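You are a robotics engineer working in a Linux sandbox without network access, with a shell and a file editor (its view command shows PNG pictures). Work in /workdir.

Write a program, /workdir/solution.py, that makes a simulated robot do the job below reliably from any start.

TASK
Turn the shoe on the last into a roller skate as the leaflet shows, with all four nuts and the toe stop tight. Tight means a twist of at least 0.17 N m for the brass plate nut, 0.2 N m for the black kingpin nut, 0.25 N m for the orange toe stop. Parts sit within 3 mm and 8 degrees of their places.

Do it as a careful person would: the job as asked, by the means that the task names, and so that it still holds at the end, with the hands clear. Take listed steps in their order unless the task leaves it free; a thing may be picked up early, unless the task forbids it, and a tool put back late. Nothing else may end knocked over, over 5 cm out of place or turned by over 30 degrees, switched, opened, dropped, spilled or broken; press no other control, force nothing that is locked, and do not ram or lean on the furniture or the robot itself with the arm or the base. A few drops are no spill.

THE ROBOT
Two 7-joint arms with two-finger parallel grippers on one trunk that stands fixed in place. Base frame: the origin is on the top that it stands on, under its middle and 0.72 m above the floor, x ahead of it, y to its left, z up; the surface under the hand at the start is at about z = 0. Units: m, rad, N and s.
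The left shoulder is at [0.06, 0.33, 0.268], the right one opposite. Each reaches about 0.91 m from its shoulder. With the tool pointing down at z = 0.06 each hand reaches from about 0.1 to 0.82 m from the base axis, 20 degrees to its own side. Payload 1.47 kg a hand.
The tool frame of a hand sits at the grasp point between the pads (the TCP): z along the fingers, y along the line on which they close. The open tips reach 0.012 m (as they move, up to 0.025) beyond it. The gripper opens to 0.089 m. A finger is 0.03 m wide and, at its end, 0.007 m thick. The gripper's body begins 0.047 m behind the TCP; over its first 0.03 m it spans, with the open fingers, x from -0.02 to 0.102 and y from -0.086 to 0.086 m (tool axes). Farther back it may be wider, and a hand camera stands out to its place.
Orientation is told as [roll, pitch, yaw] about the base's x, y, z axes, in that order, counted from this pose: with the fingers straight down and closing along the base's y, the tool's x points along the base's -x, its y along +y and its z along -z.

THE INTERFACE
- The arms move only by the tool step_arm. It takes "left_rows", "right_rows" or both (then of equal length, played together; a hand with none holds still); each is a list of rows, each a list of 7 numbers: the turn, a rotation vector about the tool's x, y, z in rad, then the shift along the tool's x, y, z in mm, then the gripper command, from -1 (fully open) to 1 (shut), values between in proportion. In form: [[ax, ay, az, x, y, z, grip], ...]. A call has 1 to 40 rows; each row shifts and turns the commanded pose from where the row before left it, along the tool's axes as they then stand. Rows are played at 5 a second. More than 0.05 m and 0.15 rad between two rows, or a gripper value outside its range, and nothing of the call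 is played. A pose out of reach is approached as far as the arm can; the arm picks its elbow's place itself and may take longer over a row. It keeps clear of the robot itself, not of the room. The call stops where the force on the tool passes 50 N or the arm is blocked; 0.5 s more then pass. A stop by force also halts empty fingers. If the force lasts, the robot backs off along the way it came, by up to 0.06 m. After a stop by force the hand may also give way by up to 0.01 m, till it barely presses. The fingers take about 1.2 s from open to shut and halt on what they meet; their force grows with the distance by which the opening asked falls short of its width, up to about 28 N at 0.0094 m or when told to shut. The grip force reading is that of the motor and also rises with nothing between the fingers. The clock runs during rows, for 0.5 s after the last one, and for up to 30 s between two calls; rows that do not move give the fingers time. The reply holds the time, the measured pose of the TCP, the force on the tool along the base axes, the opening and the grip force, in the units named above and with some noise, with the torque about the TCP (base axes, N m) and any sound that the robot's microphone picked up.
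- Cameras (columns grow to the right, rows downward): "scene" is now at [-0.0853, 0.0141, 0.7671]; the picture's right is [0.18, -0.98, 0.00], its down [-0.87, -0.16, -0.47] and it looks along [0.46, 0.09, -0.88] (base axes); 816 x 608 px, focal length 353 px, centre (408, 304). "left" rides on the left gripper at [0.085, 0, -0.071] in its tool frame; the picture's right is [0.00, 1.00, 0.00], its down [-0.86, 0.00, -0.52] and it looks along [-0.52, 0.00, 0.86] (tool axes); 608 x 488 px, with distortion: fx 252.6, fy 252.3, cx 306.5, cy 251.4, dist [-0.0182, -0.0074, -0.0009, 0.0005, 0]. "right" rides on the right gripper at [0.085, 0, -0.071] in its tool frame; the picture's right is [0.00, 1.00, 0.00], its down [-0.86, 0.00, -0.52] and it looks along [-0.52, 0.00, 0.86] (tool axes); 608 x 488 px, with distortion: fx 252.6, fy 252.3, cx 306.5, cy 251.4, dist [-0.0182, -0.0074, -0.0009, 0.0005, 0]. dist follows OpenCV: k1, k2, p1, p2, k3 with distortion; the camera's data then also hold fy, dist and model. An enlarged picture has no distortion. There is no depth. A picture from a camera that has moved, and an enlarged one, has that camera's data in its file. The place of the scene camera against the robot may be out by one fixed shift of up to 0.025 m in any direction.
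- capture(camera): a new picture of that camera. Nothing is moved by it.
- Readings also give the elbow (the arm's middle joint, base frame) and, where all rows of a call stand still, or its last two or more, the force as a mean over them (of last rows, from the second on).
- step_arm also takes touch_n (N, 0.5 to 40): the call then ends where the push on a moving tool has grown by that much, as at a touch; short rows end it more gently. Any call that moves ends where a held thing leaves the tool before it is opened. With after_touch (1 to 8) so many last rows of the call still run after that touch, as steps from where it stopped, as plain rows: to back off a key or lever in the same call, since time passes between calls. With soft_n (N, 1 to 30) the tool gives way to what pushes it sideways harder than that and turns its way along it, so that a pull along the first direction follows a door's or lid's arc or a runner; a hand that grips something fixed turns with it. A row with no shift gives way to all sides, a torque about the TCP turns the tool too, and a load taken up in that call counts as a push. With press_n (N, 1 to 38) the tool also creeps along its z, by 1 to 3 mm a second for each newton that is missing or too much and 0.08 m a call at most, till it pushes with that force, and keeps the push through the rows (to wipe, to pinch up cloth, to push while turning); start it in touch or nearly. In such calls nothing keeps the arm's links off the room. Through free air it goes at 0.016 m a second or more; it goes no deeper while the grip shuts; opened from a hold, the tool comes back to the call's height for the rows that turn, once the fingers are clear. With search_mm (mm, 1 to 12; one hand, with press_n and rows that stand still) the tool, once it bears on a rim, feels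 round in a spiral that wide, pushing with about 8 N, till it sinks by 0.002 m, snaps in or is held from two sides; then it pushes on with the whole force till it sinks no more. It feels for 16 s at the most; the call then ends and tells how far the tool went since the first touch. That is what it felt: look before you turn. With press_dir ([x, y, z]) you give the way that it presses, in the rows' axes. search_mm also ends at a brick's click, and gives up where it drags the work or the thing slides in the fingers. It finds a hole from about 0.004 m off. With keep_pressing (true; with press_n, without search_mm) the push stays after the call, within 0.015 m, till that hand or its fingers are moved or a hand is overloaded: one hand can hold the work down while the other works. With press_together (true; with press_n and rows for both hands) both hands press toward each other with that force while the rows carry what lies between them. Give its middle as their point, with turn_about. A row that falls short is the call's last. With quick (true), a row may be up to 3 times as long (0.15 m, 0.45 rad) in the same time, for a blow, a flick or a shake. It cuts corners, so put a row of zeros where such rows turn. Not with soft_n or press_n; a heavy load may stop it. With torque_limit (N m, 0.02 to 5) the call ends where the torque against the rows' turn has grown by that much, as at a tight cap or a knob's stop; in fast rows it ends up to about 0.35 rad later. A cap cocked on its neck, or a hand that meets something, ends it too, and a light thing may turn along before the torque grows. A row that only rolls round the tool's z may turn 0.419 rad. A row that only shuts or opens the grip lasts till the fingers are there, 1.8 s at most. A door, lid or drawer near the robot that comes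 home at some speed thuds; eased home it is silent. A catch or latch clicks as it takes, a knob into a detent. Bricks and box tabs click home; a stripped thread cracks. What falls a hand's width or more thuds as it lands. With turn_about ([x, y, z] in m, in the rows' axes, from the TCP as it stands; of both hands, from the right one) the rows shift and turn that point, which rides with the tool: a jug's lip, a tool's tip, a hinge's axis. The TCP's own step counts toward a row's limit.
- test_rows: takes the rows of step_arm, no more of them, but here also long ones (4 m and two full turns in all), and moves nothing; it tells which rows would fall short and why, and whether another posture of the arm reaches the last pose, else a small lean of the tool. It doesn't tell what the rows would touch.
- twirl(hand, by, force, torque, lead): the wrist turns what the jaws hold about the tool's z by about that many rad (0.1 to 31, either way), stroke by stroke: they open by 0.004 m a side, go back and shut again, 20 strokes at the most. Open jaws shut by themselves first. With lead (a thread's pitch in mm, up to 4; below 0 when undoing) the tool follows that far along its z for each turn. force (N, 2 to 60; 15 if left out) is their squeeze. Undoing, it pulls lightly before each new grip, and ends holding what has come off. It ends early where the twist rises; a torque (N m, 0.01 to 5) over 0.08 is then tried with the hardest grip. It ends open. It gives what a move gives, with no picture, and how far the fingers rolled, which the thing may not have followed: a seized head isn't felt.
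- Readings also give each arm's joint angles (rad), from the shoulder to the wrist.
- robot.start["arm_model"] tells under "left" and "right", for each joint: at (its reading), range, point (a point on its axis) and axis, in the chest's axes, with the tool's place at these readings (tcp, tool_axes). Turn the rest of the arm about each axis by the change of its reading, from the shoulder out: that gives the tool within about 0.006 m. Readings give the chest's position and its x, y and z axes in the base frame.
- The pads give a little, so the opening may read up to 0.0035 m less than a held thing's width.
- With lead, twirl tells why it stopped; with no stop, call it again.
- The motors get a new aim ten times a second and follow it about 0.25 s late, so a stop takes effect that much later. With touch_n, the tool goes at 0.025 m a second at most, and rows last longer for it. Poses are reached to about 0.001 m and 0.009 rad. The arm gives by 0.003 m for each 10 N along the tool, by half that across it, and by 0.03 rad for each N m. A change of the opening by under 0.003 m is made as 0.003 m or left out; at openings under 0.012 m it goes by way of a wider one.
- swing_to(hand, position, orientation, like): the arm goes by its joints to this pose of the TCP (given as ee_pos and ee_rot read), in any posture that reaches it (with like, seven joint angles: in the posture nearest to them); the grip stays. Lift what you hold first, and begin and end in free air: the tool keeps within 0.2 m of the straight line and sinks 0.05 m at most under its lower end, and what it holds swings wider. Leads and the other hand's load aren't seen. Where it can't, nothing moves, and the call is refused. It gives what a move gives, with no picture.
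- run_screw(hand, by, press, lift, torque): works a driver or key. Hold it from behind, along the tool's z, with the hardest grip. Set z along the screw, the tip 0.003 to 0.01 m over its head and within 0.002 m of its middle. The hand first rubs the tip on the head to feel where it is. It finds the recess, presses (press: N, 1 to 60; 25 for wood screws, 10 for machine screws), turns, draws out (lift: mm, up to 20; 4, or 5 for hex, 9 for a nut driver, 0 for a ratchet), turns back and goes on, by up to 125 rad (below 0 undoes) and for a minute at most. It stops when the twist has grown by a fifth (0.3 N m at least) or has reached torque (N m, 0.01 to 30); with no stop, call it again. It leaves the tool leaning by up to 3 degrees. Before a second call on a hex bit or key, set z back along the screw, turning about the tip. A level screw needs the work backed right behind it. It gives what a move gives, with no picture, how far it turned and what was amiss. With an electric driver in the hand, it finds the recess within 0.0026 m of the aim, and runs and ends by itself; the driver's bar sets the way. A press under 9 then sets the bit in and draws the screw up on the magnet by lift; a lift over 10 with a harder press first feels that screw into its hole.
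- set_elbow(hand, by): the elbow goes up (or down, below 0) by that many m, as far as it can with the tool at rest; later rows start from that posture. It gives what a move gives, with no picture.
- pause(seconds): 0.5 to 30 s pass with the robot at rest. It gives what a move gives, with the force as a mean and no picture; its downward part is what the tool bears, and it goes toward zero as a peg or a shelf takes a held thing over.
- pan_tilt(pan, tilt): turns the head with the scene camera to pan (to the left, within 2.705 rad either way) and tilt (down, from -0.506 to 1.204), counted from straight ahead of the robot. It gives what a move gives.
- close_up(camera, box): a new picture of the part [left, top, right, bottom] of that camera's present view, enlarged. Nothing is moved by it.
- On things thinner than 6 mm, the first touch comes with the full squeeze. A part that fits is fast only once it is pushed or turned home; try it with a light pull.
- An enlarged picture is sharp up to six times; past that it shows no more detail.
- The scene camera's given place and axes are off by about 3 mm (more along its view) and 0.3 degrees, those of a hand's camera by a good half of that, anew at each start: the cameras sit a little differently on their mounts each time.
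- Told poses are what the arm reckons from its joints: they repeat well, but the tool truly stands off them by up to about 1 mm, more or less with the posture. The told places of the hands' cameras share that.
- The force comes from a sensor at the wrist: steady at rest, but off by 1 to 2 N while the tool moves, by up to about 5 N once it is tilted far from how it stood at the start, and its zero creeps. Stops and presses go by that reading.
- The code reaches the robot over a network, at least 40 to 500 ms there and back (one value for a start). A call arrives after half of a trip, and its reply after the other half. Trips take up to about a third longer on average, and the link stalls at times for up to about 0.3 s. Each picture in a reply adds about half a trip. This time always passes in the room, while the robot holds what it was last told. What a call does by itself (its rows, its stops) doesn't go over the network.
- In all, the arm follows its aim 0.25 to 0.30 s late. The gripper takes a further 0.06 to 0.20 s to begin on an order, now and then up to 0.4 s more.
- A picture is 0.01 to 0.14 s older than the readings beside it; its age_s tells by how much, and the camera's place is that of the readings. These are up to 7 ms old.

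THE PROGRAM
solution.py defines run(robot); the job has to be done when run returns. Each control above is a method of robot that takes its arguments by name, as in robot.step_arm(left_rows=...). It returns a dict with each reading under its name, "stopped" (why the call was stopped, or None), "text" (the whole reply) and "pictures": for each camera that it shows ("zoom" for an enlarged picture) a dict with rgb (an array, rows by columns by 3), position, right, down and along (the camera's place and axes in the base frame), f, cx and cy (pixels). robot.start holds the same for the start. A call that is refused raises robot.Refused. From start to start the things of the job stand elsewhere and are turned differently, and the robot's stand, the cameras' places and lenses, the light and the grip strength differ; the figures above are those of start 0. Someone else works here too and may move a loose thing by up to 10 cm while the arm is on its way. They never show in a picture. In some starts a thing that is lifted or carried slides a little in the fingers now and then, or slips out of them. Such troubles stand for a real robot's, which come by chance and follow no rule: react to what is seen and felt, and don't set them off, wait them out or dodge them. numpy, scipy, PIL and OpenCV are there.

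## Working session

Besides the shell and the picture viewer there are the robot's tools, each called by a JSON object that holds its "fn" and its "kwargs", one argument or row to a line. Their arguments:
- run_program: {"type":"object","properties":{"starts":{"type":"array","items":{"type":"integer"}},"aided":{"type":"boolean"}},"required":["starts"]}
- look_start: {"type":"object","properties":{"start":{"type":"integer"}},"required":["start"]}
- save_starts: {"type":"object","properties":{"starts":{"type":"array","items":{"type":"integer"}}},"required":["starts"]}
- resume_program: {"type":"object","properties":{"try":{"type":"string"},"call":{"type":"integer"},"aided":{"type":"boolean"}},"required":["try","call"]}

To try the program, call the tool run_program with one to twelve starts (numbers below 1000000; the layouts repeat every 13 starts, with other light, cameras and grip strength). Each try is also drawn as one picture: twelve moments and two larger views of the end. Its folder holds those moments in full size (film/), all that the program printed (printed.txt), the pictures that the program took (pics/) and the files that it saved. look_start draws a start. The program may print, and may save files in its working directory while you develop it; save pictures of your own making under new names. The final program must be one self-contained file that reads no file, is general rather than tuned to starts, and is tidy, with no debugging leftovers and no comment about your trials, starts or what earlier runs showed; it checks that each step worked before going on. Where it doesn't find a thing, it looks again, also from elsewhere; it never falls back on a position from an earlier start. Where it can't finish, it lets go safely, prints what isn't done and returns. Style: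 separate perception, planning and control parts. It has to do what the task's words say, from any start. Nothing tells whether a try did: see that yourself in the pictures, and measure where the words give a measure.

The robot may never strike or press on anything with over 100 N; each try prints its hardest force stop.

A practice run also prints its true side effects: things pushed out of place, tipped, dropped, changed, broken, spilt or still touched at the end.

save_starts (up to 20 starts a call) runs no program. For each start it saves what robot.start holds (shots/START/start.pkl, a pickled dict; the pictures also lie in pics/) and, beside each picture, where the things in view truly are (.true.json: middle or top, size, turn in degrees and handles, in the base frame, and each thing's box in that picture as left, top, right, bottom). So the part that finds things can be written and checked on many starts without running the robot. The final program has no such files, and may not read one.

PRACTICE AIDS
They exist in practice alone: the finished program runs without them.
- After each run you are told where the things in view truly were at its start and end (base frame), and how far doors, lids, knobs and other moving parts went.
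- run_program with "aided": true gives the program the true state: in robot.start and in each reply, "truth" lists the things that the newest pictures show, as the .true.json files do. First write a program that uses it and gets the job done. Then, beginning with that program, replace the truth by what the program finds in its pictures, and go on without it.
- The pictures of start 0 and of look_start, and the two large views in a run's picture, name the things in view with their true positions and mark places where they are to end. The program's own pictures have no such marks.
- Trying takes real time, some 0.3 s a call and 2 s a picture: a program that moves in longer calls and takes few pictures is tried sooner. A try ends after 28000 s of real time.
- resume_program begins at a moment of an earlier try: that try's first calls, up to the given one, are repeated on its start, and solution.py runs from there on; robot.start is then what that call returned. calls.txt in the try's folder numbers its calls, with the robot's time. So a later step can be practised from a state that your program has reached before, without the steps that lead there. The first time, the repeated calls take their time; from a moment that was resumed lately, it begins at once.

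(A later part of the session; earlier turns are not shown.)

View /workdir/dev/v1.png

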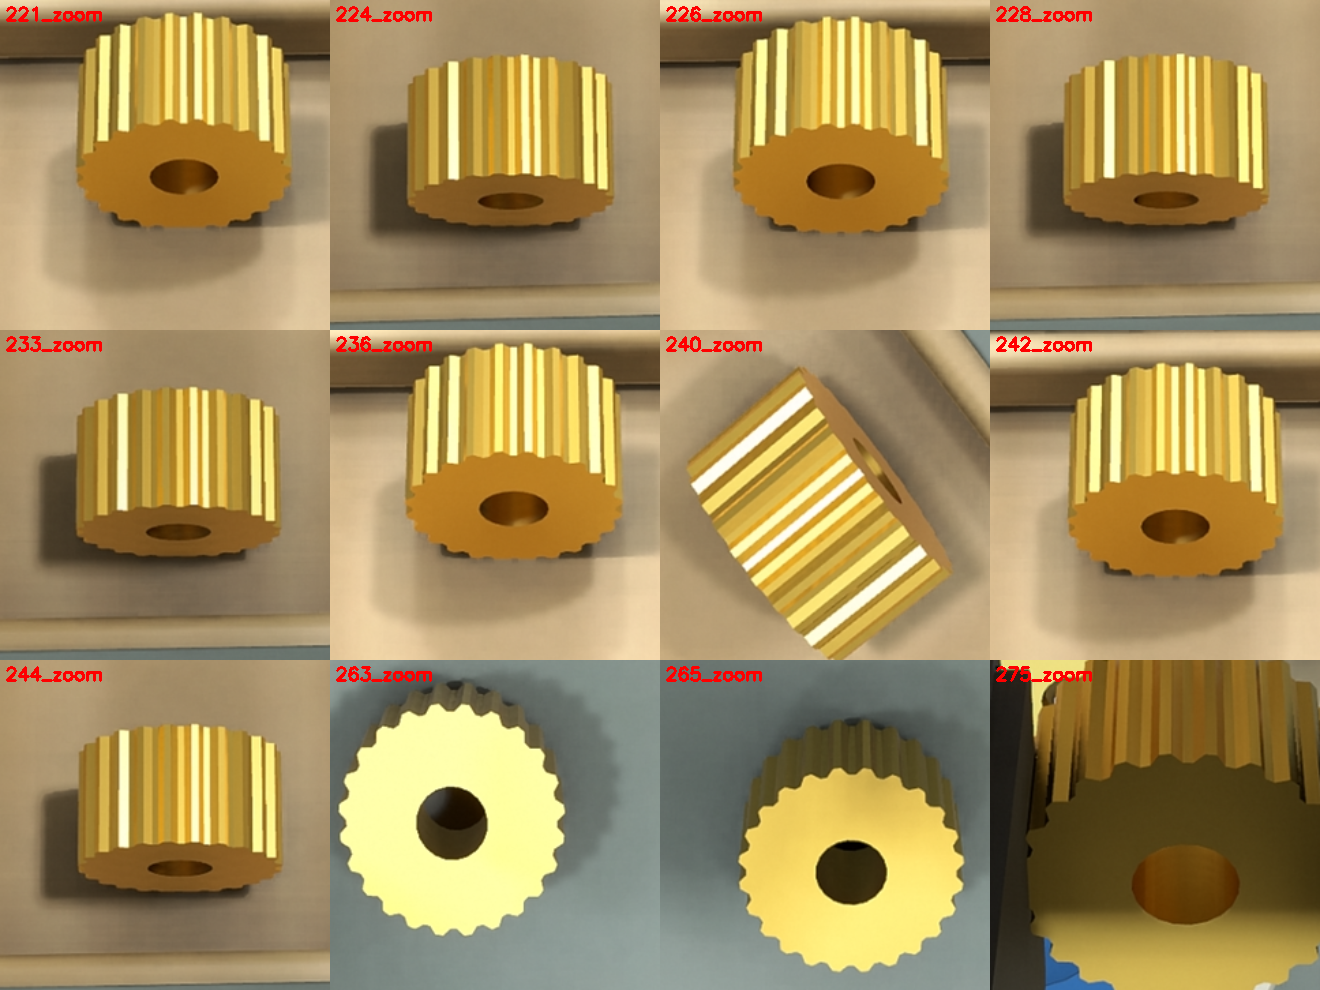

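```bash
cd /workdir/runs; grep -B1 'lower brass\|lower black\|lower toe' 015_start*/log.txt | grep -v '^--' | sed -E 's/015_start//; s/\/log.txt//' | cut -c1-150 | paste - - | awk '{$1=$1};1' | sed -E 's/Tz [^ ]+ w [^ ]+ j7 [^ ]+//; s/cpu 0.0//' | cut -c1-220; grep 'find_on_pin' 015_start31/log.txt 015_start35/log.txt 015_start37/log.txt 015_start38/log.txt| grep -v 'tilt 0 ' | cut -c1-220
```

```text
26-[160 238] . step_ l 5 tou4 [267.6 14.2 191.9] [ -0. -15. -119.] F [-0.4 -0.4 0.4]  STOP 5 (left hand): touch; the c 26:[160 238] lower brass nut at the heel off [-0.2 -0.7 -0.6] 
27-[110 176] . step_ l 6 tou4 [274.3 16.6 191.4] [ -0. -9. -150.] F [ 0.2 -0.6 0.5]  STOP 6 (left hand): touch; the c 27:[110 176] lower brass nut at the heel off [ 0.8 -0.7 0.1] 
27-[173 306] . step_ l 5 tou4 [269.5 57.5 190.2] [ 0. -0. 45.] F [-0.2 0.1 1. ]  STOP 5 (left hand): touch; the c 27:[173 306] lower brass nut at the toe off [ 0.4 -0.5 0.3] 
28-[132 188] . step_ l 5 pre6 [265.5 14.4 189.9] [ 0. -1. 134.] F [ 0.4 -0.9 0.2]  STOP 5 (left hand): it sank and bears 28:[132 188] lower brass nut at the heel off [-0.5 -0.5 -0. ] 
28-[238 409] . step_ l 5 tou4 [268.8 52.2 187.1] [ -0. 0. -75.] F [ 0.2 -0.2 -0.3]  28:[238 409] lower brass nut at the toe off [-0. 0. -2.8] 
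28-[328 603] . step_ l 1 tou4 [270.6 53.7 187. ] [ -0. 0. -30.] F [ 0.2 0.1 -0.7]  28:[328 603] lower brass nut at the toe off [-0.1 0.2 -3. ] 
28-[418 795] . step_ l 1 tou4 [265.9 53. 187.4] [ 0. 0. -135.] F [-0.1 0.1 -0.6]  28:[418 795] lower brass nut at the toe off [-0.1 0.1 -2.6] 
28-[508 984] . step_ l 1 tou4 [270.8 53.8 187.4] [ -0. -0. -30.] F [-0.1 0.2 -1.1]  28:[508 984] lower brass nut at the toe off [ 0.1 0.3 -2.6] 
28-[606 1188] . step_ l 2 tou4 [268. 58.2 186.9] [-0. -0. 90.] F [ 0.3 -0.1 -0.8]  28:[606 1188] lower brass nut at the toe off [-0.1 0.2 -3.1] 
28-[696 1378] . step_ l 1 tou4 [270.6 53.5 187.3] [ 0. 0. -30.] F [ 0. 0. -1.]  28:[696 1378] lower brass nut at the toe off [-0.1 0. -2.7] 
29-[113 152] . step_ l 5 tou4 [264.6 15.7 191.2] [ 0. -0. 135.] F [ 0.1 -0.1 0.7]  STOP 5 (left hand): touch; the c 29:[113 152] lower brass nut at the heel off [ 0.1 -0.2 0.2] 
29-[174 266] . step_ l 5 tou4 [268.5 58.4 190.7] [ 0. -0. 60.] F [ 0.5 -0.6 0.9]  STOP 5 (left hand): touch; the c 29:[174 266] lower brass nut at the toe off [ 0.7 -0.8 0.3] 
29-[471 741] . step_ l 5 tou4 [266.3 -19.4 227.5] [ 0. -1. 105.] F [-0.2 0.6 0.6]  stops so far: 1, the hardest at 50 N 29:[471 741] lower black nut at the heel off [ 0.5 0.1 -2.7] 
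31-[114 167] . step_ l 5 tou4 [265.6 11.8 190.1] [ 0. -1. -135.] F [0.2 0.6 0. ]  STOP 5 (left hand): touch; the c 31:[114 167] lower brass nut at the heel off [-0.6 0. 0.1] 
31-[176 298] . step_ l 5 pre6 [265.7 56.2 192.2] [ -0. 1. 135.] F [-0.3 -0.9 0.3]  STOP 5 (left hand): it sank and bears ag 31:[176 298] lower brass nut at the toe off [-1. -0.4 -0.2] 
31-[474 850] . step_ l 5 tou4 [268. -27.3 231.7] [ 0. -1. -90.] F [-0.2 -0.5 0.3]  STOP 5 (left hand): touch; the c 31:[474 850] lower black nut at the heel off [-0.7 -0.1 1.8] 
31-[533 980] . step_ l 5 tou4 [278.9 91.5 231.9] [ 0. -1. -0.] F [0.4 0.2 0. ]  STOP 5 (left hand): touch; the c 31:[533 980] lower black nut at the toe off [ 0.6 -0.1 2.2] 
31-[616 1153] . step_ r 5 tou4 [277.1 165.4 213.1] [ 0. 15. 15.] F [ 0.2 -1.1 0.5]  STOP 5 (right hand): touch; the 31:[616 1153] lower toe stop off [-0.3 0.8 -0.5] 
33-[353 462] . step_ l 6 tou4 [268.6 16.5 191. ] [ 0. 0. 75.] F [ 0.1 -0.3 -0.3]  STOP 6 (left hand): touch; the c 33:[353 462] lower brass nut at the heel off [-0.6 -0.4 0.5] 
34-[151 254] . step_ l 5 pre6 [267.7 11.1 190.9] [ 0. -1. -75.] F [-0.1 -0.8 0.2]  STOP 5 (left hand): it sank and bears ag 34:[151 254] lower brass nut at the heel off [0.4 1.1 0. ] 
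35-[111 157] . step_ l 6 tou4 [268.8 19.4 191.8] [ 0. -9. -105.] F [ 0. 0. -0.1]  STOP 6 (left hand): touch; the c 35:[111 157] lower brass nut at the heel off [-0.1 -0.6 0.2] 
35-[173 272] . step_ l 5 pre6 [262.1 52.3 188.6] [ 0. 8. -150.] F [ 0.4 -0.4 0.2]  STOP 5 (left hand): it sank and bear 35:[173 272] lower brass nut at the toe off [-0.7 0.5 -0.8] 
37-[115 164] . step_ l 5 pre6 [266.9 -43. 192. ] [ 0. 7. -90.] F [-0.5 -0.8 0.6]  STOP 5 (left hand): it sank and bears aga 37:[115 164] lower brass nut at the heel off [-1.4 -0.6 0. ] 
37-[178 298] . step_ l 6 tou4 [266.5 8.2 192.4] [ -0. 16. -75.] F [-2.9 0.2 1.8]  STOP 6 (left hand): touch; the c 37:[178 298] lower brass nut at the toe off [-0.9 -1.1 -0.1] 
37-[881 1444] . step_ l 5 tou4 [270.3 -66.4 232.3] [ 0. -8. -105.] F [-0.6 -0.7 1.4]  STOP 5 (left hand): touch; the c s 37:[881 1444] lower black nut at the heel off [-0.7 -0.2 2.3] 
37-[940 1551] . step_ l 5 tou4 [268.9 39.9 232.2] [ -0. -0. -75.] F [-0.2 -1.6 1.9]  STOP 5 (left hand): touch; the c stop 37:[940 1551] lower black nut at the toe off [-0.6 -0.4 2.1] 
37-[1021 1701] . step_ r 5 tou4 [268.5 114.9 215.4] [-0. -1. 75.] F [-1.2 0.6 1.3]  STOP 5 (right hand): touch; the stops 37:[1021 1701] lower toe stop off [0.2 0. 2.1] 
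38-[109 152] . step_ l 5 tou4 [267.1 16.6 191. ] [ 0. -1. 90.] F [-0.1 -0.1 0.3]  STOP 5 (left hand): touch; the c 38:[109 152] lower brass nut at the heel off [-0.4 -0.2 0.1] 
38-[171 279] . step_ l 5 tou4 [269.4 62. 192.1] [ 0. 8. 75.] F [ 0. -0.2 0.5]  STOP 5 (left hand): touch; the c 38:[171 279] lower brass nut at the toe off [-0.2 -0.3 0.1] 
015_start35/log.txt:[319 510] find_on_pin truck at the toe [-0.7  0.3  9.8] [-0.   3.6 -0.9] q 0.45 ERR [ 0.5 -0.7 -1. ] true tilt 15 yaw 89.0 cpu 1.0
015_start35/log.txt:[321 514] find_on_pin truck at the toe [-1.   0.2  9.5] [-0.3 -3.  -0.7] q 0.53 ERR [ 0.4 -0.4 -0.8] true tilt 15 yaw 89.0 cpu 1.1
015_start35/log.txt:[323 519] find_on_pin truck at the toe [-0.8  0.7  9.5] [-0.   0.5 -0.8] q 0.46 ERR [ 1.  -0.7 -1. ] true tilt 15 yaw 89.0 cpu 1.2
015_start37/log.txt:[1027 1710] find_on_pin toe stop [-0.5 -0.2  3.9] [ 0.6 -0.7  0. ] q 0.09 ERR [-22.6  11.5  10.4] true tilt 87 yaw -131.0 cpu 0.2
015_start37/log.txt:[1029 1714] find_on_pin toe stop [ 0.4 -0.2  4.7] [ 0.6 -0.3  0. ] q 0.13 ERR [-22.6  12.4  11.2] true tilt 87 yaw -131.0 cpu 0.2
015_start37/log.txt:[1031 1718] find_on_pin toe stop [-0.1  0.  -0.5] [ 0.3 -0.4  0. ] q 0.09 ERR [-22.9  11.9   6. ] true tilt 87 yaw -131.0 cpu 0.3
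015_start37/log.txt:[1120 1858] find_on_pin toe stop [ 0.1 -0.4  4. ] [ 0.7 -0.1  0. ] q 0.12 ERR [-22.5  12.1  10.5] true tilt 87 yaw -131.0 cpu 0.2
015_start37/log.txt:[1122 1863] find_on_pin toe stop [-0.1  0.1 -0.6] [ 0.3 -0.5  0. ] q 0.07 ERR [-22.9  11.9   5.9] true tilt 87 yaw -131.0 cpu 0.2
015_start37/log.txt:[1206 1986] find_on_pin toe stop [ 0.  -0.4  4.1] [ 0.6 -0.3 -0. ] q 0.11 ERR [-22.5  12.   10.6] true tilt 87 yaw -131.0 cpu 0.2
015_start37/log.txt:[1208 1990] find_on_pin toe stop [-0.2  0.  -0.8] [-0.1 -0.5  0. ] q 0.09 ERR [-22.9  11.8   5.7] true tilt 87 yaw -131.0 cpu 0.2
015_start37/log.txt:[1297 2131] find_on_pin toe stop [ 0.3 -0.2  4.7] [ 0.2 -0.7  0. ] q 0.12 ERR [-22.6  12.3  11.2] true tilt 87 yaw -131.0 cpu 0.2
015_start37/log.txt:[1299 2136] find_on_pin toe stop [-0.1  0.1 -0.4] [ 0.1 -0.4  0. ] q 0.09 ERR [-23.   11.9   6.1] true tilt 87 yaw -131.0 cpu 0.3
015_start37/log.txt:[1388 2281] find_on_pin toe stop [ 0.1 -0.3  3.9] [ 0.3 -0.1 -0. ] q 0.12 ERR [-22.6  12.1  10.4] true tilt 87 yaw -131.0 cpu 0.2
015_start37/log.txt:[1390 2286] find_on_pin toe stop [-0.1  0.1 -0.8] [ 0.3 -0.8  0. ] q 0.09 ERR [-23.   11.9   5.7] true tilt 87 yaw -131.0 cpu 0.2
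015_start37/log.txt:[1479 2425] find_on_pin toe stop [-0.1 -0.2  3.9] [ 0.3 -1.   0. ] q 0.13 ERR [-22.7  11.9  10.4] true tilt 87 yaw -131.0 cpu 0.2
015_start37/log.txt:[1481 2431] find_on_pin toe stop [-0.   0.1 -0.4] [ 0.3 -0.7  0. ] q 0.08 ERR [-23.   12.    6.1] true tilt 87 yaw -131.0 cpu 0.2
015_start37/log.txt:[1570 2565] find_on_pin toe stop [-0.  -0.3  3.9] [ 0.2 -0.6 -0. ] q 0.12 ERR [-22.6  12.   10.4] true tilt 87 yaw -131.0 cpu 0.3
015_start37/log.txt:[1572 2570] find_on_pin toe stop [-0.1  0.  -0.7] [ 0.1 -0.5  0. ] q 0.08 ERR [-22.9  11.9   5.8] true tilt 87 yaw -131.0 cpu 0.2
015_start37/log.txt:[1661 2708] find_on_pin toe stop [ 0.  -0.4  4. ] [ 0.3 -0.5 -0. ] q 0.13 ERR [-22.5  12.1  10.5] true tilt 87 yaw -131.0 cpu 0.2
015_start37/log.txt:[1663 2713] find_on_pin toe stop [-0.2  0.1 -1.1] [ 0.1 -0.8 -0. ] q 0.09 ERR [-23.   11.8   5.4] true tilt 87 yaw -131.0 cpu 0.2
015_start37/log.txt:[1752 2850] find_on_pin toe stop [ 0.2 -0.3  4.8] [ 0.4 -0.8 -0. ] q 0.13 ERR [-22.6  12.3  11.3] true tilt 87 yaw -131.0 cpu 0.2
015_start37/log.txt:[1754 2855] find_on_pin toe stop [-0.2  0.1 -1. ] [-0.2 -0.5  0. ] q 0.08 ERR [-22.9  11.8   5.5] true tilt 87 yaw -131.0 cpu 0.2
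015_start37/log.txt:[1843 2994] find_on_pin toe stop [-0.1 -0.4  3.9] [ 0.  -0.4  0. ] q 0.10 ERR [-22.5  11.9  10.4] true tilt 87 yaw -131.0 cpu 0.2
015_start37/log.txt:[1845 2998] find_on_pin toe stop [-0.1  0.1 -0.5] [ 0.1 -0.6  0. ] q 0.08 ERR [-23.   11.9   6. ] true tilt 87 yaw -131.0 cpu 0.3
```

```bash
cd /workdir/runs; grep -n '##' 015_start37/log.txt | cut -c1-130 | head -32; n=$(grep -n 'green spacer: done' 015_start37/log.txt | head -1 | cut -d: -f1); sed -n "$((n+1)),$((n+48))p" 015_start37/log.txt | grep -v 'capture\|close_up' | sed -E 's/stops so far.*//' | cut -c1-210
```

```text
147:[93 116] ## plate: done
220:[158 256] ## brass nut at the heel: done
291:[221 388] ## brass nut at the toe: done
355:[269 437] ## red cushion at the heel: there is no way to take the red cushion
385:[292 476] ## red cushion at the heel: done
449:[341 532] ## red cushion at the toe: there is no way to take the red cushion
513:[391 603] ## red cushion at the toe: there is no way to take the red cushion
580:[444 673] ## red cushion at the toe: there is no way to take the red cushion
641:[491 751] ## red cushion at the toe: there is no way to take the red cushion
700:[536 824] ## red cushion at the toe: there is no way to take the red cushion
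716:[548 862] ## red cushion at the toe: the right arm was stopped on its way
766:[584 943] ## red cushion at the toe: there is no way to take the red cushion
818:[624 1049] ## red cushion at the toe: done
849:[647 1078] ## truck at the heel: done
875:[666 1104] ## truck at the toe: the truck left the fingers
925:[701 1140] ## truck at the toe: the truck has been moved
983:[746 1236] ## truck at the toe: done
1014:[770 1271] ## white cushion at the heel: done
1071:[815 1346] ## white cushion at the toe: done
1101:[838 1382] ## retainer at the heel: done
1132:[861 1412] ## retainer at the toe: done
1198:[920 1528] ## black nut at the heel: done
1264:[979 1639] ## black nut at the toe: done
1294:[1002 1672] ## green spacer: done
1323:[1025 1709] ## toe stop: the toe stop is not between the jaws
1420:[1117 1854] ## toe stop: no toe stop is to be found
1511:[1204 1982] ## toe stop: no toe stop is to be found
1606:[1295 2128] ## toe stop: no toe stop is to be found
1700:[1385 2276] ## toe stop: no toe stop is to be found
1795:[1476 2421] ## toe stop: no toe stop is to be found
1890:[1567 2561] ## toe stop: no toe stop is to be found
1986:[1659 2705] ## toe stop: no toe stop is to be found
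[1003 1674]   . swing r 0  [268.2 113.4 320.7] [  0.   0. -91.] F [-1.4  0.8  0.2] Tz -0.01 w 27.4 j7 -0.42  
[1004 1677]   . swing r 0  [ 386.5 -387.6  166.1] [ 0. -0. 80.] F [-0.9  0.6  0.8] Tz -0.02 w 27.4 j7 1.57  
[1006 1677] identify 1 at [ 381.5 -419.    27. ] x1 -> toe stop [ 381.5 -418.5   27. ] tilt 0 hd 0 q 0.80 ERR [0.5 0.5 0. ] true tilt 0 yaw -99.0 cpu 0.3
[1006 1677] best_grasp R toe stop c 0.0 at [ 382.3 -415.6   53.4] tilt 0 lean 0 held [ 3.   0.  26.4] op 54 cpu 0.5
[1007 1680]   . step_ r 1  [ 387.  -386.8  166.2] [ 0. -0. 80.] F [-0.8  0.6  0.6] Tz -0.02 w 53.3 j7 1.57  
[1008 1681]   . swing r 0  [ 382.5 -415.5  153. ] [ 0. -0. 75.] F [-1.   0.7  0.5] Tz -0.02 w 53.3 j7 1.57  
[1009 1681] identify 1 at [ 381.5 -418.5   27. ] x2 -> toe stop [ 381.5 -418.4   27. ] tilt 0 hd 0 q 0.81 ERR [0.5 0.6 0. ] true tilt 0 yaw -99.0 cpu 0.4
[1009 1681] best_grasp R toe stop c 0.0 at [ 382.3 -415.5   53.4] tilt 0 lean 0 held [ 3.   0.  26.4] op 54 cpu 0.5
[1011 1683]   . step_ r 3  [ 381.9 -415.7   98.1] [ 0. -0. 75.] F [-1.   1.   0.4] Tz -0.01 w 53.3 j7 1.57  
[1012 1685]   . step_ r 4 tou7 [ 382.1 -415.7   67.9] [ 0. -0. 75.] F [-1.1  0.5  0.8] Tz -0.01 w 53.3 j7 1.57  
[1013 1686]   . step_ r 5 tou4 [ 382.4 -415.9   52.6] [ 0. -0. 75.] F [-0.9  1.   0.4] Tz -0.01 w 53.3 j7 1.57  
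[1014 1688]   . step_ r 1  [ 382.4 -415.9   52.8] [ 0. -0. 75.] F [-0.7  0.7  0.7] Tz -0.01 w 41.0 j7 1.57  
[1015 1690]   . step_ r 2 tou15 [ 382.  -415.6   68.2] [ 0. -0. 75.] F [-0.9  0.9  0.4] Tz -0.02 w 41.0 j7 1.57  
[1016 1691]   . step_ r 3  [ 382.2 -415.6  113.5] [ 0. -0. 75.] F [-0.8  1.4  0.4] Tz -0.02 w 41.0 j7 1.57  
[1017 1694]   . swing r 0  [269.6 115.8 320.2] [-0. -0. 79.] F [-0.4  0.9  0.1] Tz -0.02 w 41.0 j7 2.91  
[1018 1696]   . swing r 0  [269.4 116.4 267.9] [-0. -0. 75.] F [-1.   0.5  0.2] Tz -0.02 w 41.0 j7 2.97  
[1019 1696] find_in_hand toe stop was [ 2.7  0.  25.8] now [ 1.3 -0.  24.8] change [1.3 0.  1. ] [ 0.1  1.  -0. ] q 0.53 ERR [ 0.1  2.2 -1.9] true tilt 1 yaw -97.0 cpu 0.1
[1020 1699]   . step_ r 5 tou7 [268.5 114.8 224.6] [-0. -1. 75.] F [-0.9  0.9  0.2] Tz -0.01 w 41.0 j7 2.98  
[1021 1701]   . step_ r 5 tou4 [268.5 114.9 215.4] [-0. -1. 75.] F [-1.2  0.6  1.3] Tz -0.02 w 41.0 j7 2.98 STOP 5 (right hand): touch; the  
[1021 1701] lower toe stop off [0.2 0.  2.1] cpu 0.0
[1022 1702]   . step_ r 1  [268.5 114.9 215.3] [-0. -1. 75.] F [-1.2  0.8  0.9] Tz -0.02 w 46.4 j7 2.98  
[1023 1706]   . step_ r 15  [267.8 114.1 213.3] [ 0.  0. 35.] F [-0.8  1.8  2.8] Tz 0.02 w 47.5 j7 -2.58  
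[1024 1708]   . step_ r 1  [267.9 113.7 212.3] [ 0. -0. 35.] F [-1.   0.9  0.7] Tz -0.02 w 0.0 j7 -2.57  
[1025 1709]   . step_ r 1  [266.1 114.8 212.6] [ 0. -0. 35.] F [-2.9  2.6  0.9] Tz 0.0 w 46.8 j7 -2.57  
[1025 1709] ## toe stop: the toe stop is not between the jaws
[1026 1710]   . step_ r 2  [267.6 113.1 252.7] [ 0. -0. 35.] F [-1.   0.8  0.7] Tz -0.02 w 46.4 j7 -2.59  
[1027 1710] find_on_pin toe stop [-0.5 -0.2  3.9] [ 0.6 -0.7  0. ] q 0.09 ERR [-22.6  11.5  10.4] true tilt 87 yaw -131.0 cpu 0.2
[1028 1714]   . swing r 0  [268.4 114.3 276.4] [  0.   0. -90.] F [-0.8  1.1  0.6] Tz -0.02 w 46.4 j7 -0.43  
[1029 1714] find_on_pin toe stop [ 0.4 -0.2  4.7] [ 0.6 -0.3  0. ] q 0.13 ERR [-22.6  12.4  11.2] true tilt 87 yaw -131.0 cpu 0.2
[1030 1718]   . swing r 0  [268.  113.9 276.3] [-0. -0. 90.] F [-0.8  0.9  0.4] Tz -0.02 w 46.4 j7 2.71  
[1031 1718] find_on_pin toe stop [-0.1  0.  -0.5] [ 0.3 -0.4  0. ] q 0.09 ERR [-22.9  11.9   6. ] true tilt 87 yaw -131.0 cpu 0.3
[1032 1721]   . swing r 0  [ 333.5 -251.3  278.7] [ 0. -0. 40.] F [-0.6  1.1  0.9] Tz -0.01 w 46.4 j7 2.72  
[1034 1724]   . swing r 0  [358.4  77.5 278.9] [  0.   0. 160.] F [-1.6  1.5  0.5] Tz -0.01 w 46.4 j7 1.29  
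[1036 1727]   . swing r 0  [182.7  48.2 278.8] [ -0.   0. 100.] F [-0.9  0.4  0.6] Tz -0.02 w 46.4 j7 2.64  
[1038 1732]   . swing r 0  [ 180.6 -342.2  279. ] [  0.   0. 160.] F [-1.   1.   0.8] Tz -0.02 w 46.4 j7 0.25  
[1040 1734]   . swing r 0  [ 232.  -576.4  319.9] [ -0.  -0. 125.] F [-0.9  0.5  0.8] Tz -0.03 w 46.4 j7 0.0  
[1041 1736]   . swing l 0  [301.5 375.1 278.8] [ -0.  -0. 120.] F [-0.2 -1.1  0.9] Tz -0.03 w 29.9 j7 -1.23  
```

```bash
cd /workdir/runs; grep -h 'pre6' 015_start*/log.txt 014*/log.txt | sed -E 's/stops so far.*//' | cut -c1-12,25-330 | head -30; grep -rh 'sank\|two sides\|spiral\|felt' 01[0-2]*/printed.txt | cut -c1-400 | head
```

```text
[132 188]   pre6 [265.5  14.4 189.9] [  0.  -1. 134.] F [ 0.4 -0.9  0.2] Tz -0.05 w 20.0 j7 0.18 STOP 5 (left hand): it sank and bears again, or is held from two sides; the comm the left tool went since the first touch: [0.0002, -0.0001, -0.0002]
[388 614]   pre6 [266.3 -18.8 214.9] [-0. -0. 91.] F [0.  0.3 0.2] Tz 0.0 w 25.9 j7 -0.53 STOP 5 (left hand): it sank and bears again, or is held from two sides; the comm the left tool went since the first touch: [-0.0005, 0.0003, -0.0156]
[176 298]   pre6 [265.7  56.2 192.2] [ -0.   1. 135.] F [-0.3 -0.9  0.3] Tz 0.0 w 19.9 j7 0.14 STOP 5 (left hand): it sank and bears again, or is held from two sides; the comm the left tool went since the first touch: [-0.0003, 0.0002, -0.0003]
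[282 506]   pre6 [270.1  89.2 190.3] [  0.  -1. -75.] F [-0.9 -0.3  0.8] Tz 0.0 w 24.0 j7 2.63 STOP 5 (left hand): it sank and bears again, or is held from two sides; the comm the left tool went since the first touch: [0.0009, -0.0006, -0.0005]
[310 556]   pre6 [253.5 -46.7 209.9] [-3. -0. -1.] F [-0.4 -1.1 -1.1] Tz -0.01 w 13.9 j7 -2.13 STOP 5 (right hand): it sank and bears again, or is held from two sides; the com the right tool went since the first touch: [0.0008, 0.0011, 0.0001]
[359 636]   pre6 [268.9 -21.8 207.2] [ 0.  0. 90.] F [-0.2  0.1  0.9] Tz -0.01 w 21.6 j7 -0.55 STOP 5 (left hand): it sank and bears again, or is held from two sides; the comm the left tool went since the first touch: [0.0, 0.0011, -0.0281]
[405 740]   pre6 [267.5  88.2 207.4] [  0.  -0. -90.] F [0.6 0.2 0.4] Tz -0.01 w 20.9 j7 2.4 STOP 5 (left hand): it sank and bears again, or is held from two sides; the comm the left tool went since the first touch: [-0.0015, -0.0004, -0.0001]
[428 780]   pre6 [267.1 -20.3 215.5] [-1.  0. 90.] F [ 0.7 -0.8  0.4] Tz -0.01 w 25.9 j7 -0.54 STOP 5 (left hand): it sank and bears again, or is held from two sides; the comm the left tool went since the first touch: [-0.0014, 0.0013, 0.0001]
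[452 819]   pre6 [267.1  88.1 216.1] [  1.  -1. -90.] F [ 1.6 -0.3  0.3] Tz -0.02 w 25.9 j7 2.4 STOP 5 (left hand): it sank and bears again, or is held from two sides; the comm the left tool went since the first touch: [-0.0019, -0.0001, 0.0001]
[151 254]   pre6 [267.7  11.1 190.9] [  0.  -1. -75.] F [-0.1 -0.8  0.2] Tz 0.01 w 20.1 j7 2.8 STOP 5 (left hand): it sank and bears again, or is held from two sides; the comm the left tool went since the first touch: [0.0, 0.0003, -0.0001]
[173 272]   pre6 [262.1  52.3 188.6] [   0.    8. -150.] F [ 0.4 -0.4  0.2] Tz 0.03 w 20.0 j7 1.62 STOP 5 (left hand): it sank and bears again, or is held from two sides; the comm the left tool went since the first touch: [-0.0009, 0.0006, -0.0054]
[317 509]   pre6 [252.2 115.  228.4] [ -1.   1. 180.] F [ 0.3 -0.4 -0.3] Tz 0.01 w 0.0 j7 1.18 STOP 4 (right hand): the held thing left the tool; the commanded pose is now the the right tool went since the first touch: [0.0001, -0.0002, -0.0026]
[331 535]   pre6 [253.4 116.7 209.7] [ -1.   0. 180.] F [ 0.5  0.2 -0.1] Tz 0.01 w 14.5 j7 1.18 STOP 5 (right hand): it sank and bears again, or is held from two sides; the com the right tool went since the first touch: [0.0002, 0.0006, -0.0079]
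[115 164]   pre6 [266.9 -43.  192. ] [  0.   7. -90.] F [-0.5 -0.8  0.6] Tz 0.0 w 20.2 j7 2.7 STOP 5 (left hand): it sank and bears again, or is held from two sides; the comm the left tool went since the first touch: [-0.0002, 0.0003, -0.0001]
[289 474]   pre6 [267.8 -69.3 188. ] [-0.  1. 90.] F [0.9 0.4 1.4] Tz -0.01 w 22.7 j7 -0.48 STOP 5 (left hand): it sank and bears again, or is held from two sides; the comm the left tool went since the first touch: [-0.0011, 0.0014, 0.0]
[739 1209]   pre6 [253.   67.6 212.1] [-2. -2. -2.] F [1.3 0.7 3.1] Tz 0.01 w 14.0 j7 -2.23  the left tool went since the first touch: [-0.0012, 0.0007, -0.0008] 
[741 1216]   pre6 [253.2  68.4 212.2] [-2. -1. -0.] F [-1.1 -1.2 -0.7] Tz -0.05 w 14.0 j7 -2.22 STOP 5 (left hand): it sank and bears again, or is held from two sides; the comm the left tool went since the first touch: [0.0002, 0.0013, 0.0002] 
[743 1234]   pre6 [252.6  67.6 211.8] [-2. -3. -1.] F [-4.4 -1.3  5.3] Tz -0.03 w 14.0 j7 -2.21  the left tool went since the first touch: [-0.0014, 0.0, -0.0005] 
[767 1269]   pre6 [268.8 -70.7 207.8] [ 0.  1. 90.] F [-0.7 -0.3  1.6] Tz -0.02 w 20.9 j7 -0.49 STOP 5 (left hand): it sank and bears again, or is held from two sides; the comm the left tool went since the first touch: [0.0001, 0.0007, -0.0283] 
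[812 1344]   pre6 [267.   39.4 206.7] [  1.   0. -90.] F [ 0.2 -0.4  1.6] Tz -0.04 w 21.6 j7 2.51 STOP 5 (left hand): it sank and bears again, or is held from two sides; the comm the left tool went since the first touch: [-0.002, 0.0, -0.0001] 
[835 1380]   pre6 [267.8 -70.3 215.1] [-0. -0. 90.] F [ 0.2 -0.8  1. ] Tz -0.03 w 25.9 j7 -0.47 STOP 5 (left hand): it sank and bears again, or is held from two sides; the comm the left tool went since the first touch: [-0.0013, 0.0013, -0.0002] 
[283 512]   pre6 [281.8 -48.3 209. ] [1. 1. 0.] F [-2.2  3.5  4.1] Tz -0.01 w 14.4 j7 -2.27  the right tool went since the first touch: [0.0009, -0.0013, -0.0001]
[308 567]   pre6 [283.1 115.3 207.6] [ -2.  -1. 176.] F [2.  6.2 2.5] Tz 0.0 w 14.4 j7 1.15  the right tool went since the first touch: [0.0007, -0.0026, -0.0002]
[637 1032]   pre6 [263.   96.2 197.7] [  1.  -8. -91.] F [0.  0.4 1.3] Tz 0.0 w 21.5 j7 -0.35 STOP 5 (right hand): it sank and bears again, or is held from two sides; the com the right tool went since the first touch: [-0.0049, 0.0015, -0.0276] 
```

```bash
cd /workdir/runs; grep -n '##' 015_start35/log.txt | cut -c1-130 | head -32; n=$(grep -n 'truck at the heel: done' 015_start35/log.txt | head -1 | cut -d: -f1); sed -n "$((n+1)),$((n+75))p" 015_start35/log.txt | grep -v 'capture\|close_up' | sed -E 's/stops so far.*//' | cut -c1-210
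```

```text
141:[90 116] ## plate: done
213:[154 244] ## brass nut at the heel: done
283:[216 363] ## brass nut at the toe: done
313:[239 394] ## red cushion at the heel: done
342:[261 425] ## red cushion at the toe: done
389:[294 472] ## truck at the heel: done
419:[317 509] ## truck at the toe: the truck left the fingers
442:[334 538] ## truck at the toe: done
472:[357 575] ## white cushion at the heel: done
536:[407 623] ## white cushion at the toe: there is no way to take the white cushion
601:[457 680] ## white cushion at the toe: there is no way to take the white cushion
666:[508 751] ## white cushion at the toe: there is no way to take the white cushion
731:[559 824] ## white cushion at the toe: there is no way to take the white cushion
794:[608 915] ## white cushion at the toe: there is no way to take the white cushion
888:[689 1028] ## white cushion at the toe: there is no place for the white cushion
915:[715 1028] ## white cushion at the toe: there is no place for the white cushion
942:[741 1028] ## white cushion at the toe: there is no place for the white cushion
969:[767 1028] ## white cushion at the toe: there is no place for the white cushion
996:[793 1028] ## white cushion at the toe: there is no place for the white cushion
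1023:[819 1028] ## white cushion at the toe: there is no place for the white cushion
1050:[845 1028] ## white cushion at the toe: there is no place for the white cushion
1077:[871 1028] ## white cushion at the toe: there is no place for the white cushion
1104:[897 1028] ## white cushion at the toe: there is no place for the white cushion
1105:[897 1028] ## Stopped: the white cushion at the toe could not be fitted.
1106:[897 1028] ## Not done: white cushion at the toe, retainer at the heel, retainer at the toe, black nut at the heel, black nut
1133:[923 1028] ## The hand is not clear: there is no place for the white cushion.
[295 478]   . swing l 0  [233.3 575.8 319.8] [   0.   -0. -125.] F [-0.4  0.   0. ] Tz -0.01 w 20.0 j7 0.01 
[296 481]   . swing r 0  [ 219.3 -239.3  177.1] [  0.   0. -60.] F [ 0.1 -0.8 -0.2] Tz 0.01 w 45.5 j7 -1.57 
[298 481] identify 4 at [ 233.2 -216.7   20. ] x1 -> black nut [ 222.4 -227.    23.4] tilt 91 hd -123 q 0.57 ERR [   6.4 -529.     6.4] true tilt 0 yaw -97.0 cpu 0.3
[299 481] identify 4 at [ 201.1 -239.3   24.3] x1 -> retainer [ 210.8 -229.1   23.9] tilt 94 hd -133 q 0.51 ERR [ -76.2 -598.1    2.9] true tilt 0 yaw 90.0 cpu 0.8
[300 481] identify 1 at [ 203.2 -210.8   37.9] x1 -> truck [ 204.1 -211.    37.9] tilt 24 hd 47 q 0.71 ERR [ 0.2 -0.7  0.9] true tilt 23 yaw -133.0 cpu 0.5
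[300 481] best_grasp R truck c 2.3 at [ 220.4 -214.    58.2] tilt 24 lean 0 held [14.   0.  22.2] op 26 cpu 0.1
[301 485]   . step_ r 1  [ 219.4 -239.4  177.1] [  0.   0. -60.] F [ 0.1 -0.4 -0.1] Tz 0.01 w 25.5 j7 -1.57 
[302 487]   . swing r 0  [ 247.9 -184.9  149.3] [-24.   0. -43.] F [-0.1 -0.8 -0.8] Tz -0.07 w 25.5 j7 -1.67 
[303 487] identify 1 at [ 204.1 -211.    37.9] x2 -> truck [ 204.  -211.    37.9] tilt 24 hd 47 q 0.71 ERR [ 0.1 -0.6  0.9] true tilt 23 yaw -133.0 cpu 0.7
[303 487] best_grasp R truck c 2.0 at [ 220.4 -213.9   58.2] tilt 24 lean 0 held [14.   0.  22.2] op 26 cpu 0.1
[305 489]   . step_ r 3  [ 233.1 -200.9   98.9] [-24.   0. -43.] F [-0.4 -0.8 -0.7] Tz -0.04 w 25.5 j7 -1.67 
[306 491]   . step_ r 4 tou7 [ 224.9 -210.1   71.6] [-24.   0. -43.] F [ 0.  -1.  -1.2] Tz -0.06 w 25.5 j7 -1.66 
[307 492]   . step_ r 1 tou7 [ 223.6 -209.9   70.4] [-24.   0. -43.] F [-0.3 -0.7 -1.1] Tz -0.04 w 25.5 j7 -1.66 
[308 494]   . step_ r 5 tou4 [ 220.2 -212.8   59.1] [-24.   0. -43.] F [ 0.  -0.6 -0.8] Tz -0.05 w 25.5 j7 -1.66 
[309 495]   . step_ r 1  [ 220.  -213.9   58.7] [-24.   0. -43.] F [ 0.3 -0.9 -1.1] Tz -0.08 w 14.5 j7 -1.66 
[310 496]   . step_ r 2 tou15 [ 220.2 -213.6   73.5] [-24.  -0. -43.] F [-0.2 -0.6 -3.4] Tz -0.06 w 14.5 j7 -1.66 
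[311 498]   . step_ r 3  [ 220.3 -214.7  119.2] [-24.  -0. -43.] F [ 0.  -0.9 -3.5] Tz -0.06 w 14.5 j7 -1.67 
[312 499]   . swing r 0  [ 270.9 -178.   319.7] [ -0.  -0. -48.] F [ 0.4  0.1 -2.6] Tz 0.0 w 13.9 j7 -1.67 
[313 503]   . swing r 0  [253.6 115.4 275.1] [   0.   -0. -180.] F [ 0.3 -0.4 -2.8] Tz 0.01 w 13.9 j7 1.16 
[314 503] find_in_hand truck was [13.7  0.  22.5] now [14.5  0.  26.8] change [-0.   0.7 -4.3] [-1.4 -1.  -0. ] q 0.64 ERR [ 0.  -0.5  0.4] true tilt 3 yaw 90.0 cpu 0.4
[315 505]   . step_ r 3 tou7 [252.  114.9 252.1] [ -1.   1. 180.] F [ 0.3 -0.3 -2.7] Tz 0.01 w 13.9 j7 1.18 
[316 508]   . step_ r 15 tou4 [252.  114.7 231.4] [ -1.   1. 180.] F [ 0.7  1.2 -2.8] Tz 0.04 w 13.9 j7 1.18 STOP 10 (right hand): touch; the
[317 509]   . step_ r 5 pre6 [252.2 115.  228.4] [ -1.   1. 180.] F [ 0.3 -0.4 -0.3] Tz 0.01 w 0.0 j7 1.18 STOP 4 (right hand): the held thing left the tool; the commanded pose is now the the right tool went si
[317 509] ## truck at the toe: the truck left the fingers
[318 510]   . step_ r 2  [251.8 114.9 258.5] [ -1.   1. 180.] F [ 0.3 -0.4 -0.5] Tz 0.01 w 0.0 j7 1.18 
[319 510] find_on_pin truck at the toe [-0.7  0.3  9.8] [-0.   3.6 -0.9] q 0.45 ERR [ 0.5 -0.7 -1. ] true tilt 15 yaw 89.0 cpu 1.0
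[320 514]   . swing r 0  [267.8 115.2 276.2] [ 0. -0. 90.] F [ 0.4 -0.6 -0.5] Tz 0.01 w 0.0 j7 2.71 
[321 514] find_on_pin truck at the toe [-1.   0.2  9.5] [-0.3 -3.  -0.7] q 0.53 ERR [ 0.4 -0.4 -0.8] true tilt 15 yaw 89.0 cpu 1.1
[322 519]   . swing r 0  [266.9 115.8 275.6] [  0.  -0. -90.] F [ 0.2 -0.6 -0.7] Tz 0.01 w 0.0 j7 -0.42 
[323 519] find_on_pin truck at the toe [-0.8  0.7  9.5] [-0.   0.5 -0.8] q 0.46 ERR [ 1.  -0.7 -1. ] true tilt 15 yaw 89.0 cpu 1.2
[324 522]   . step_ r 1  [267.  115.8 275.6] [  0.  -0. -90.] F [ 0.2 -0.4 -0.4] Tz 0.0 w 20.0 j7 -0.42 
[325 525]   . swing r 0  [253.6 115.6 274.8] [  0.  -0. 180.] F [ 0.5 -0.4 -0.3] Tz 0.0 w 20.0 j7 1.17 
[326 526]   . step_ r 1  [253.3 115.5 262. ] [   0.   -0. -180.] F [ 0.5 -0.2 -0.6] Tz 0.0 w 20.0 j7 1.17 
[327 527]   . step_ r 4 tou7 [253.3 115.5 231.2] [   0.   -0. -180.] F [ 0.4 -0.6 -0.4] Tz 0.0 w 20.0 j7 1.17 
[328 529]   . step_ r 5 tou4 [253.5 115.5 217.2] [   0.   -0. -180.] F [ 0.3 -0.3 -0.3] Tz 0.0 w 20.0 j7 1.18 
[329 530]   . step_ r 1  [253.3 116.2 217.7] [   0.   -0. -180.] F [-0.1  1.9  0.5] Tz 0.03 w 14.5 j7 1.17 
[330 532]   . step_ r 5 tou4 [253.3 116.1 217.7] [  -0.   -0. -180.] F [0.  0.9 0.4] Tz 0.02 w 14.5 j7 1.17 STOP 3 (right hand): touch; the 
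[331 535]   . step_ r 5 pre6 [253.4 116.7 209.7] [ -1.   0. 180.] F [ 0.5  0.2 -0.1] Tz 0.01 w 14.5 j7 1.18 STOP 5 (right hand): it sank and bears again, or is held from two sides; the com the right tool went s
[331 535] lower truck at the toe off [0.1 1.1 2. ] cpu 0.0
[332 536]   . step_ r 1  [253.4 116.6 209.6] [ -1.   0. 180.] F [ 0.5  0.  -0.4] Tz 0.0 w 18.8 j7 1.18 
[333 538]   . step_ r 3  [253.3 116.4 259.8] [ -1.   0. 180.] F [ 0.4 -0.5 -0.3] Tz 0.0 w 18.8 j7 1.17 
[334 538] find_on_pin truck at the toe [1.6 0.7 1.3] [-0.   1.3 -0.3] q 0.73 ERR [-0.  -1.  -0.3] true tilt 0 yaw 90.0 cpu 1.1
[334 538] ## truck at the toe: done
[335 540]   . step_ r 1  [252.8 117.3 270. ] [ -1.   0. 180.] F [ 0.3 -0.5 -0.7] Tz 0.0 w 18.8 j7 1.17 
[336 543]   . swing r 0  [ 231.5 -575.8  320.2] [  0.  -0. 125.] F [ 0.3 -0.1 -0.5] Tz 0.0 w 18.8 j7 0.0 
[337 546]   . swing l 0  [452.7 351.3 116.2] [  0.   0. 100.] F [-0.4 -0.1  0.3] Tz -0.01 w 20.0 j7 -1.45 
[339 546] identify 4 at [460.4 309.2  17. ] x1 -> white cushion [460.5 309.   17. ] tilt 0 hd 0 q 0.91 ERR [-0.5 -1.   0. ] true tilt 0 yaw -166.0 cpu 0.5
[339 546] best_grasp L white cushion c 0.0 at [460.5 312.   38.7] tilt 0 lean 0 held [ 3.   0.  21.7] op 34 cpu 0.5
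[340 550]   . step_ l 1  [452.7 351.3 116.1] [  0.   0. 100.] F [-0.4 -0.2  0.3] Tz -0.01 w 33.9 j7 -1.45 
[341 550]   . swing l 0  [460.2 312.  123.5] [ 0. -0. 90.] F [-0.3 -0.1  0.1] Tz -0.01 w 33.9 j7 -1.53 
[342 550] identify 4 at [460.5 309.   17. ] x2 -> white cushion [460.5 309.1  17. ] tilt 0 hd 0 q 0.87 ERR [-0.5 -0.9  0. ] true tilt 0 yaw -166.0 cpu 1.3
[342 550] best_grasp L white cushion c 0.0 at [460.5 312.1  38.7] tilt 0 lean 0 held [ 3.   0.  21.7] op 34 cpu 0.5
[344 554]   . step_ l 2  [460.1 312.6  83.5] [ 0.  0. 90.] F [-0.1  0.   0.1] Tz 0.0 w 33.9 j7 -1.52 
[345 556]   . step_ l 4 tou7 [460.4 312.5  52.9] [ 0.  0. 90.] F [-0.1  0.2 -0.2] Tz 0.0 w 33.9 j7 -1.51 
[346 557]   . step_ l 5 tou4 [460.3 312.3  39.3] [ 0.  0. 90.] F [ 0.   0.  -0.1] Tz 0.0 w 33.9 j7 -1.52 
[347 559]   . step_ l 1  [460.4 312.3  39.3] [ 0.  0. 90.] F [-0.1  0.   0. ] Tz 0.0 w 21.2 j7 -1.52 
[348 560]   . step_ l 2 tou15 [460.5 312.3  54.5] [ 0.  0. 90.] F [-0.4  0.2 -0.2] Tz 0.0 w 21.2 j7 -1.52 
[349 561]   . step_ l 3  [459.8 312.3  99.3] [ 0.  0. 90.] F [-0.3  0.   0. ] Tz 0.0 w 21.2 j7 -1.52 
[350 564]   . swing l 0  [460.6 311.3 320.4] [ 0.  0. 90.] F [-0.5  0.1  0. ] Tz 0.01 w 21.2 j7 -1.52 
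[351 566]   . swing l 0  [266.6 -21.1 255. ] [ 0.  0. 90.] F [-0.2  0.   0. ] Tz -0.01 w 21.2 j7 -0.54 
[352 566] find_in_hand white cushion was [ 3.2  0.  22.3] now [ 2.8  0.  22.6] change [ 0.3  0.  -0.3] [ 0.  -0.2  0. ] q 0.75 ERR [-0.4  0.1  0.4] true tilt 1 yaw -163.0 cpu 0.2
```

```bash
cd /workdir/runs; for s in 27 34 38; do echo == $s; grep -n '##' 015_start$s/log.txt | sed -E 's/^[0-9]+://' | cut -c1-100 | awk '{k=$0; sub(/^\[[0-9]+ [0-9]+\]/,"",k); if(k!=p) print; p=k}'; done; n=$(grep -n 'no way to take' 015_start27/log.txt | head -1 | cut -d: -f1); sed -n "$((n-16)),$((n))p" 015_start27/log.txt | grep -v 'capture\|close_up' | cut -c1-200;  n=$(grep -n 'no way to take' 015_start34/log.txt | head -1 | cut -d: -f1); sed -n "$((n-60)),$((n))p" 015_start34/log.txt | grep  'best_grasp\|identify' | cut -c1-200; grep -n 'stopped (' 015_start3[78]/log.txt | cut -c1-200
```

```text
== 27
[89 133] ## plate: done
[153 274] ## brass nut at the heel: done
[216 402] ## brass nut at the toe: done
[239 437] ## red cushion at the heel: done
[260 474] ## red cushion at the toe: done
[285 507] ## truck at the heel: there is no way to take the truck
[309 546] ## truck at the heel: done
[315 552] ## truck at the toe: there is no way to take the truck
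[351 596] ## Stopped: the truck at the toe could not be fitted.
[351 596] ## Not done: truck at the toe, white cushion at the heel, white cushion at the toe, retain
== 34
[126 181] ## plate: done
[131 206] ## brass nut at the heel: there is no way to take the brass nut
[194 347] ## brass nut at the heel: done
[198 354] ## brass nut at the toe: there is no way to take the brass nut
[225 604] ## Stopped: the brass nut at the toe could not be fitted.
[225 604] ## Not done: brass nut at the toe, red cushion at the heel, red cushion at the toe, truck 
== 38
[89 122] ## plate: done
[152 246] ## brass nut at the heel: done
[214 373] ## brass nut at the toe: done
[237 416] ## red cushion at the heel: done
[261 459] ## red cushion at the toe: done
[286 515] ## truck at the heel: done
[311 571] ## truck at the toe: done
[363 627] ## white cushion at the heel: there is no way to take the white cushion
[385 661] ## white cushion at the heel: done
[439 720] ## white cushion at the toe: there is no way to take the white cushion
[585 935] ## white cushion at the toe: the fingers met something on their way to the white cushion
[758 1165] ## white cushion at the toe: the white cushion has been moved
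[919 1363] ## Stopped: the white cushion at the toe could not be fitted.
[919 1363] ## Not done: white cushion at the toe, retainer at the heel, retainer at the toe, black n
[276 496] identify 4 at [ 185.3 -201.8   20. ] x1 -> retainer [ 187.5 -202.7   13.5] tilt 0 hd 0 q 0.63 ERR [ -99.5 -571.7   -7.5] true tilt 0 yaw 90.0 cpu 0.6
[277 496] identify 4 at [ 197.3 -221.8   20. ] x1 -> retainer [ 204.9 -212.5   24. ] tilt 78 hd 5 q 0.57 ERR [ -82.1 -581.5    3. ] true tilt 0 yaw 90.0 cpu 0.4
[278 496] identify 4 at [ 249.3 -367.8   20. ] x1 -> None cpu 0.6
[279 496] identify 1 at [ 205.2 -198.4   38.2] x1 -> truck [ 205.2 -199.4   38. ] tilt 24 hd -170 q 0.71 ERR [-0.3 -0.2  0.9] true tilt 23 yaw 10.0 cpu 0.5
[279 496] best_grasp L truck c 12.2 at [ 207.5 -213.1   60.2] tilt 0 lean 24 held [-14.   -0.   22.2] op 26 cpu 0.2
[280 502]   . step_ l 1  [ 238.1 -198.1  177. ] [-0.  0.  0.] F [-0.2  0.1  0. ] Tz 0.0 w 26.1 j7 -1.88 
[281 502]   . swing_to REFUSED it found no way there; nothing moved
[282 504]   . swing l 0  [ 237.5 -197.8  319.6] [0. 0. 1.] F [-0.1  0.4  0. ] Tz -0.01 w 26.1 j7 -1.87 
[283 504]   . swing_to REFUSED it found no way there; nothing moved
[284 507]   . swing l 0  [ 206.8 -210.6  320.1] [  0.   0. 100.] F [-0.2  0.2  0.1] Tz -0.01 w 26.1 j7 -0.09 
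[285 507]   . swing_to REFUSED it found no way there; nothing moved
[285 507] best_grasp L truck None cpu 0.2
[285 507] ## truck at the heel: there is no way to take the truck
[89 110] identify 6 at [ 330.4 -164.1   20. ] x1 -> black nut [ 329.6 -160.2   23.5] tilt 37 hd 90 q 0.42 ERR [-148.4 -369.2   11.5] true tilt 90 yaw -90.0 cpu 0.6
[90 110] identify 6 at [  52.4 -474.1   20. ] x1 -> None cpu 0.6
[96 129] identify 6 at [272.5 422.6  20. ] x1 -> None cpu 1.0
[99 135] identify 6 at [448.5 386.6  20. ] x1 -> brass nut [450.  386.9  17. ] tilt 0 hd 0 q 0.90 ERR [-1.   0.9  0. ] true tilt 0 yaw -73.0 cpu 0.2
[100 135] identify 6 at [280.5 576.6  20. ] x1 -> None cpu 0.3
[103 141] identify 1 at [411.6  31.   21. ] x1 -> plate [411.8  30.6  21.2] tilt 0 hd 90 q 0.77 ERR [-0.3  0.1  0.6] true tilt 0 yaw 90.0 cpu 0.9
[103 141] best_grasp L plate c 0.1 at [411.8  44.6  45.7] tilt 0 lean 0 held [14.   0.  24.6] op 52 cpu 0.0
[106 146] identify 1 at [411.8  30.6  21.2] x2 -> plate [411.8  30.8  21.3] tilt 0 hd 90 q 0.74 ERR [-0.2  0.4  0.7] true tilt 0 yaw 90.0 cpu 1.5
[106 146] best_grasp L plate c 0.1 at [411.8  44.8  45.9] tilt 0 lean 0 held [14.   0.  24.6] op 52 cpu 0.0
[130 188] identify 6 at [174.8 154.   17. ] x1 -> brass nut [175.4 154.2  17. ] tilt 0 hd 0 q 0.86 ERR [-0.6  0.2  0. ] true tilt 0 yaw 12.0 cpu 0.2
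[130 188] best_grasp L brass nut c 13.3 at [172.6 153.4  42.1] tilt 30 lean 30 held [10.   0.  23.2] op 33 cpu 5.7
[130 188] best_grasp R brass nut None cpu 9.1
[131 206] best_grasp L brass nut None cpu 14.0
015_start37/log.txt:715:[548 862]   . swing r 0  [284.8 251.1 266.2] [-3.  2.  0.] F [-0.9  1.4 12.7] Tz -0.03 w 36.0 j7 -1.91 stopped (left hand): the arm was blocked (arm near the other arm); the co
```

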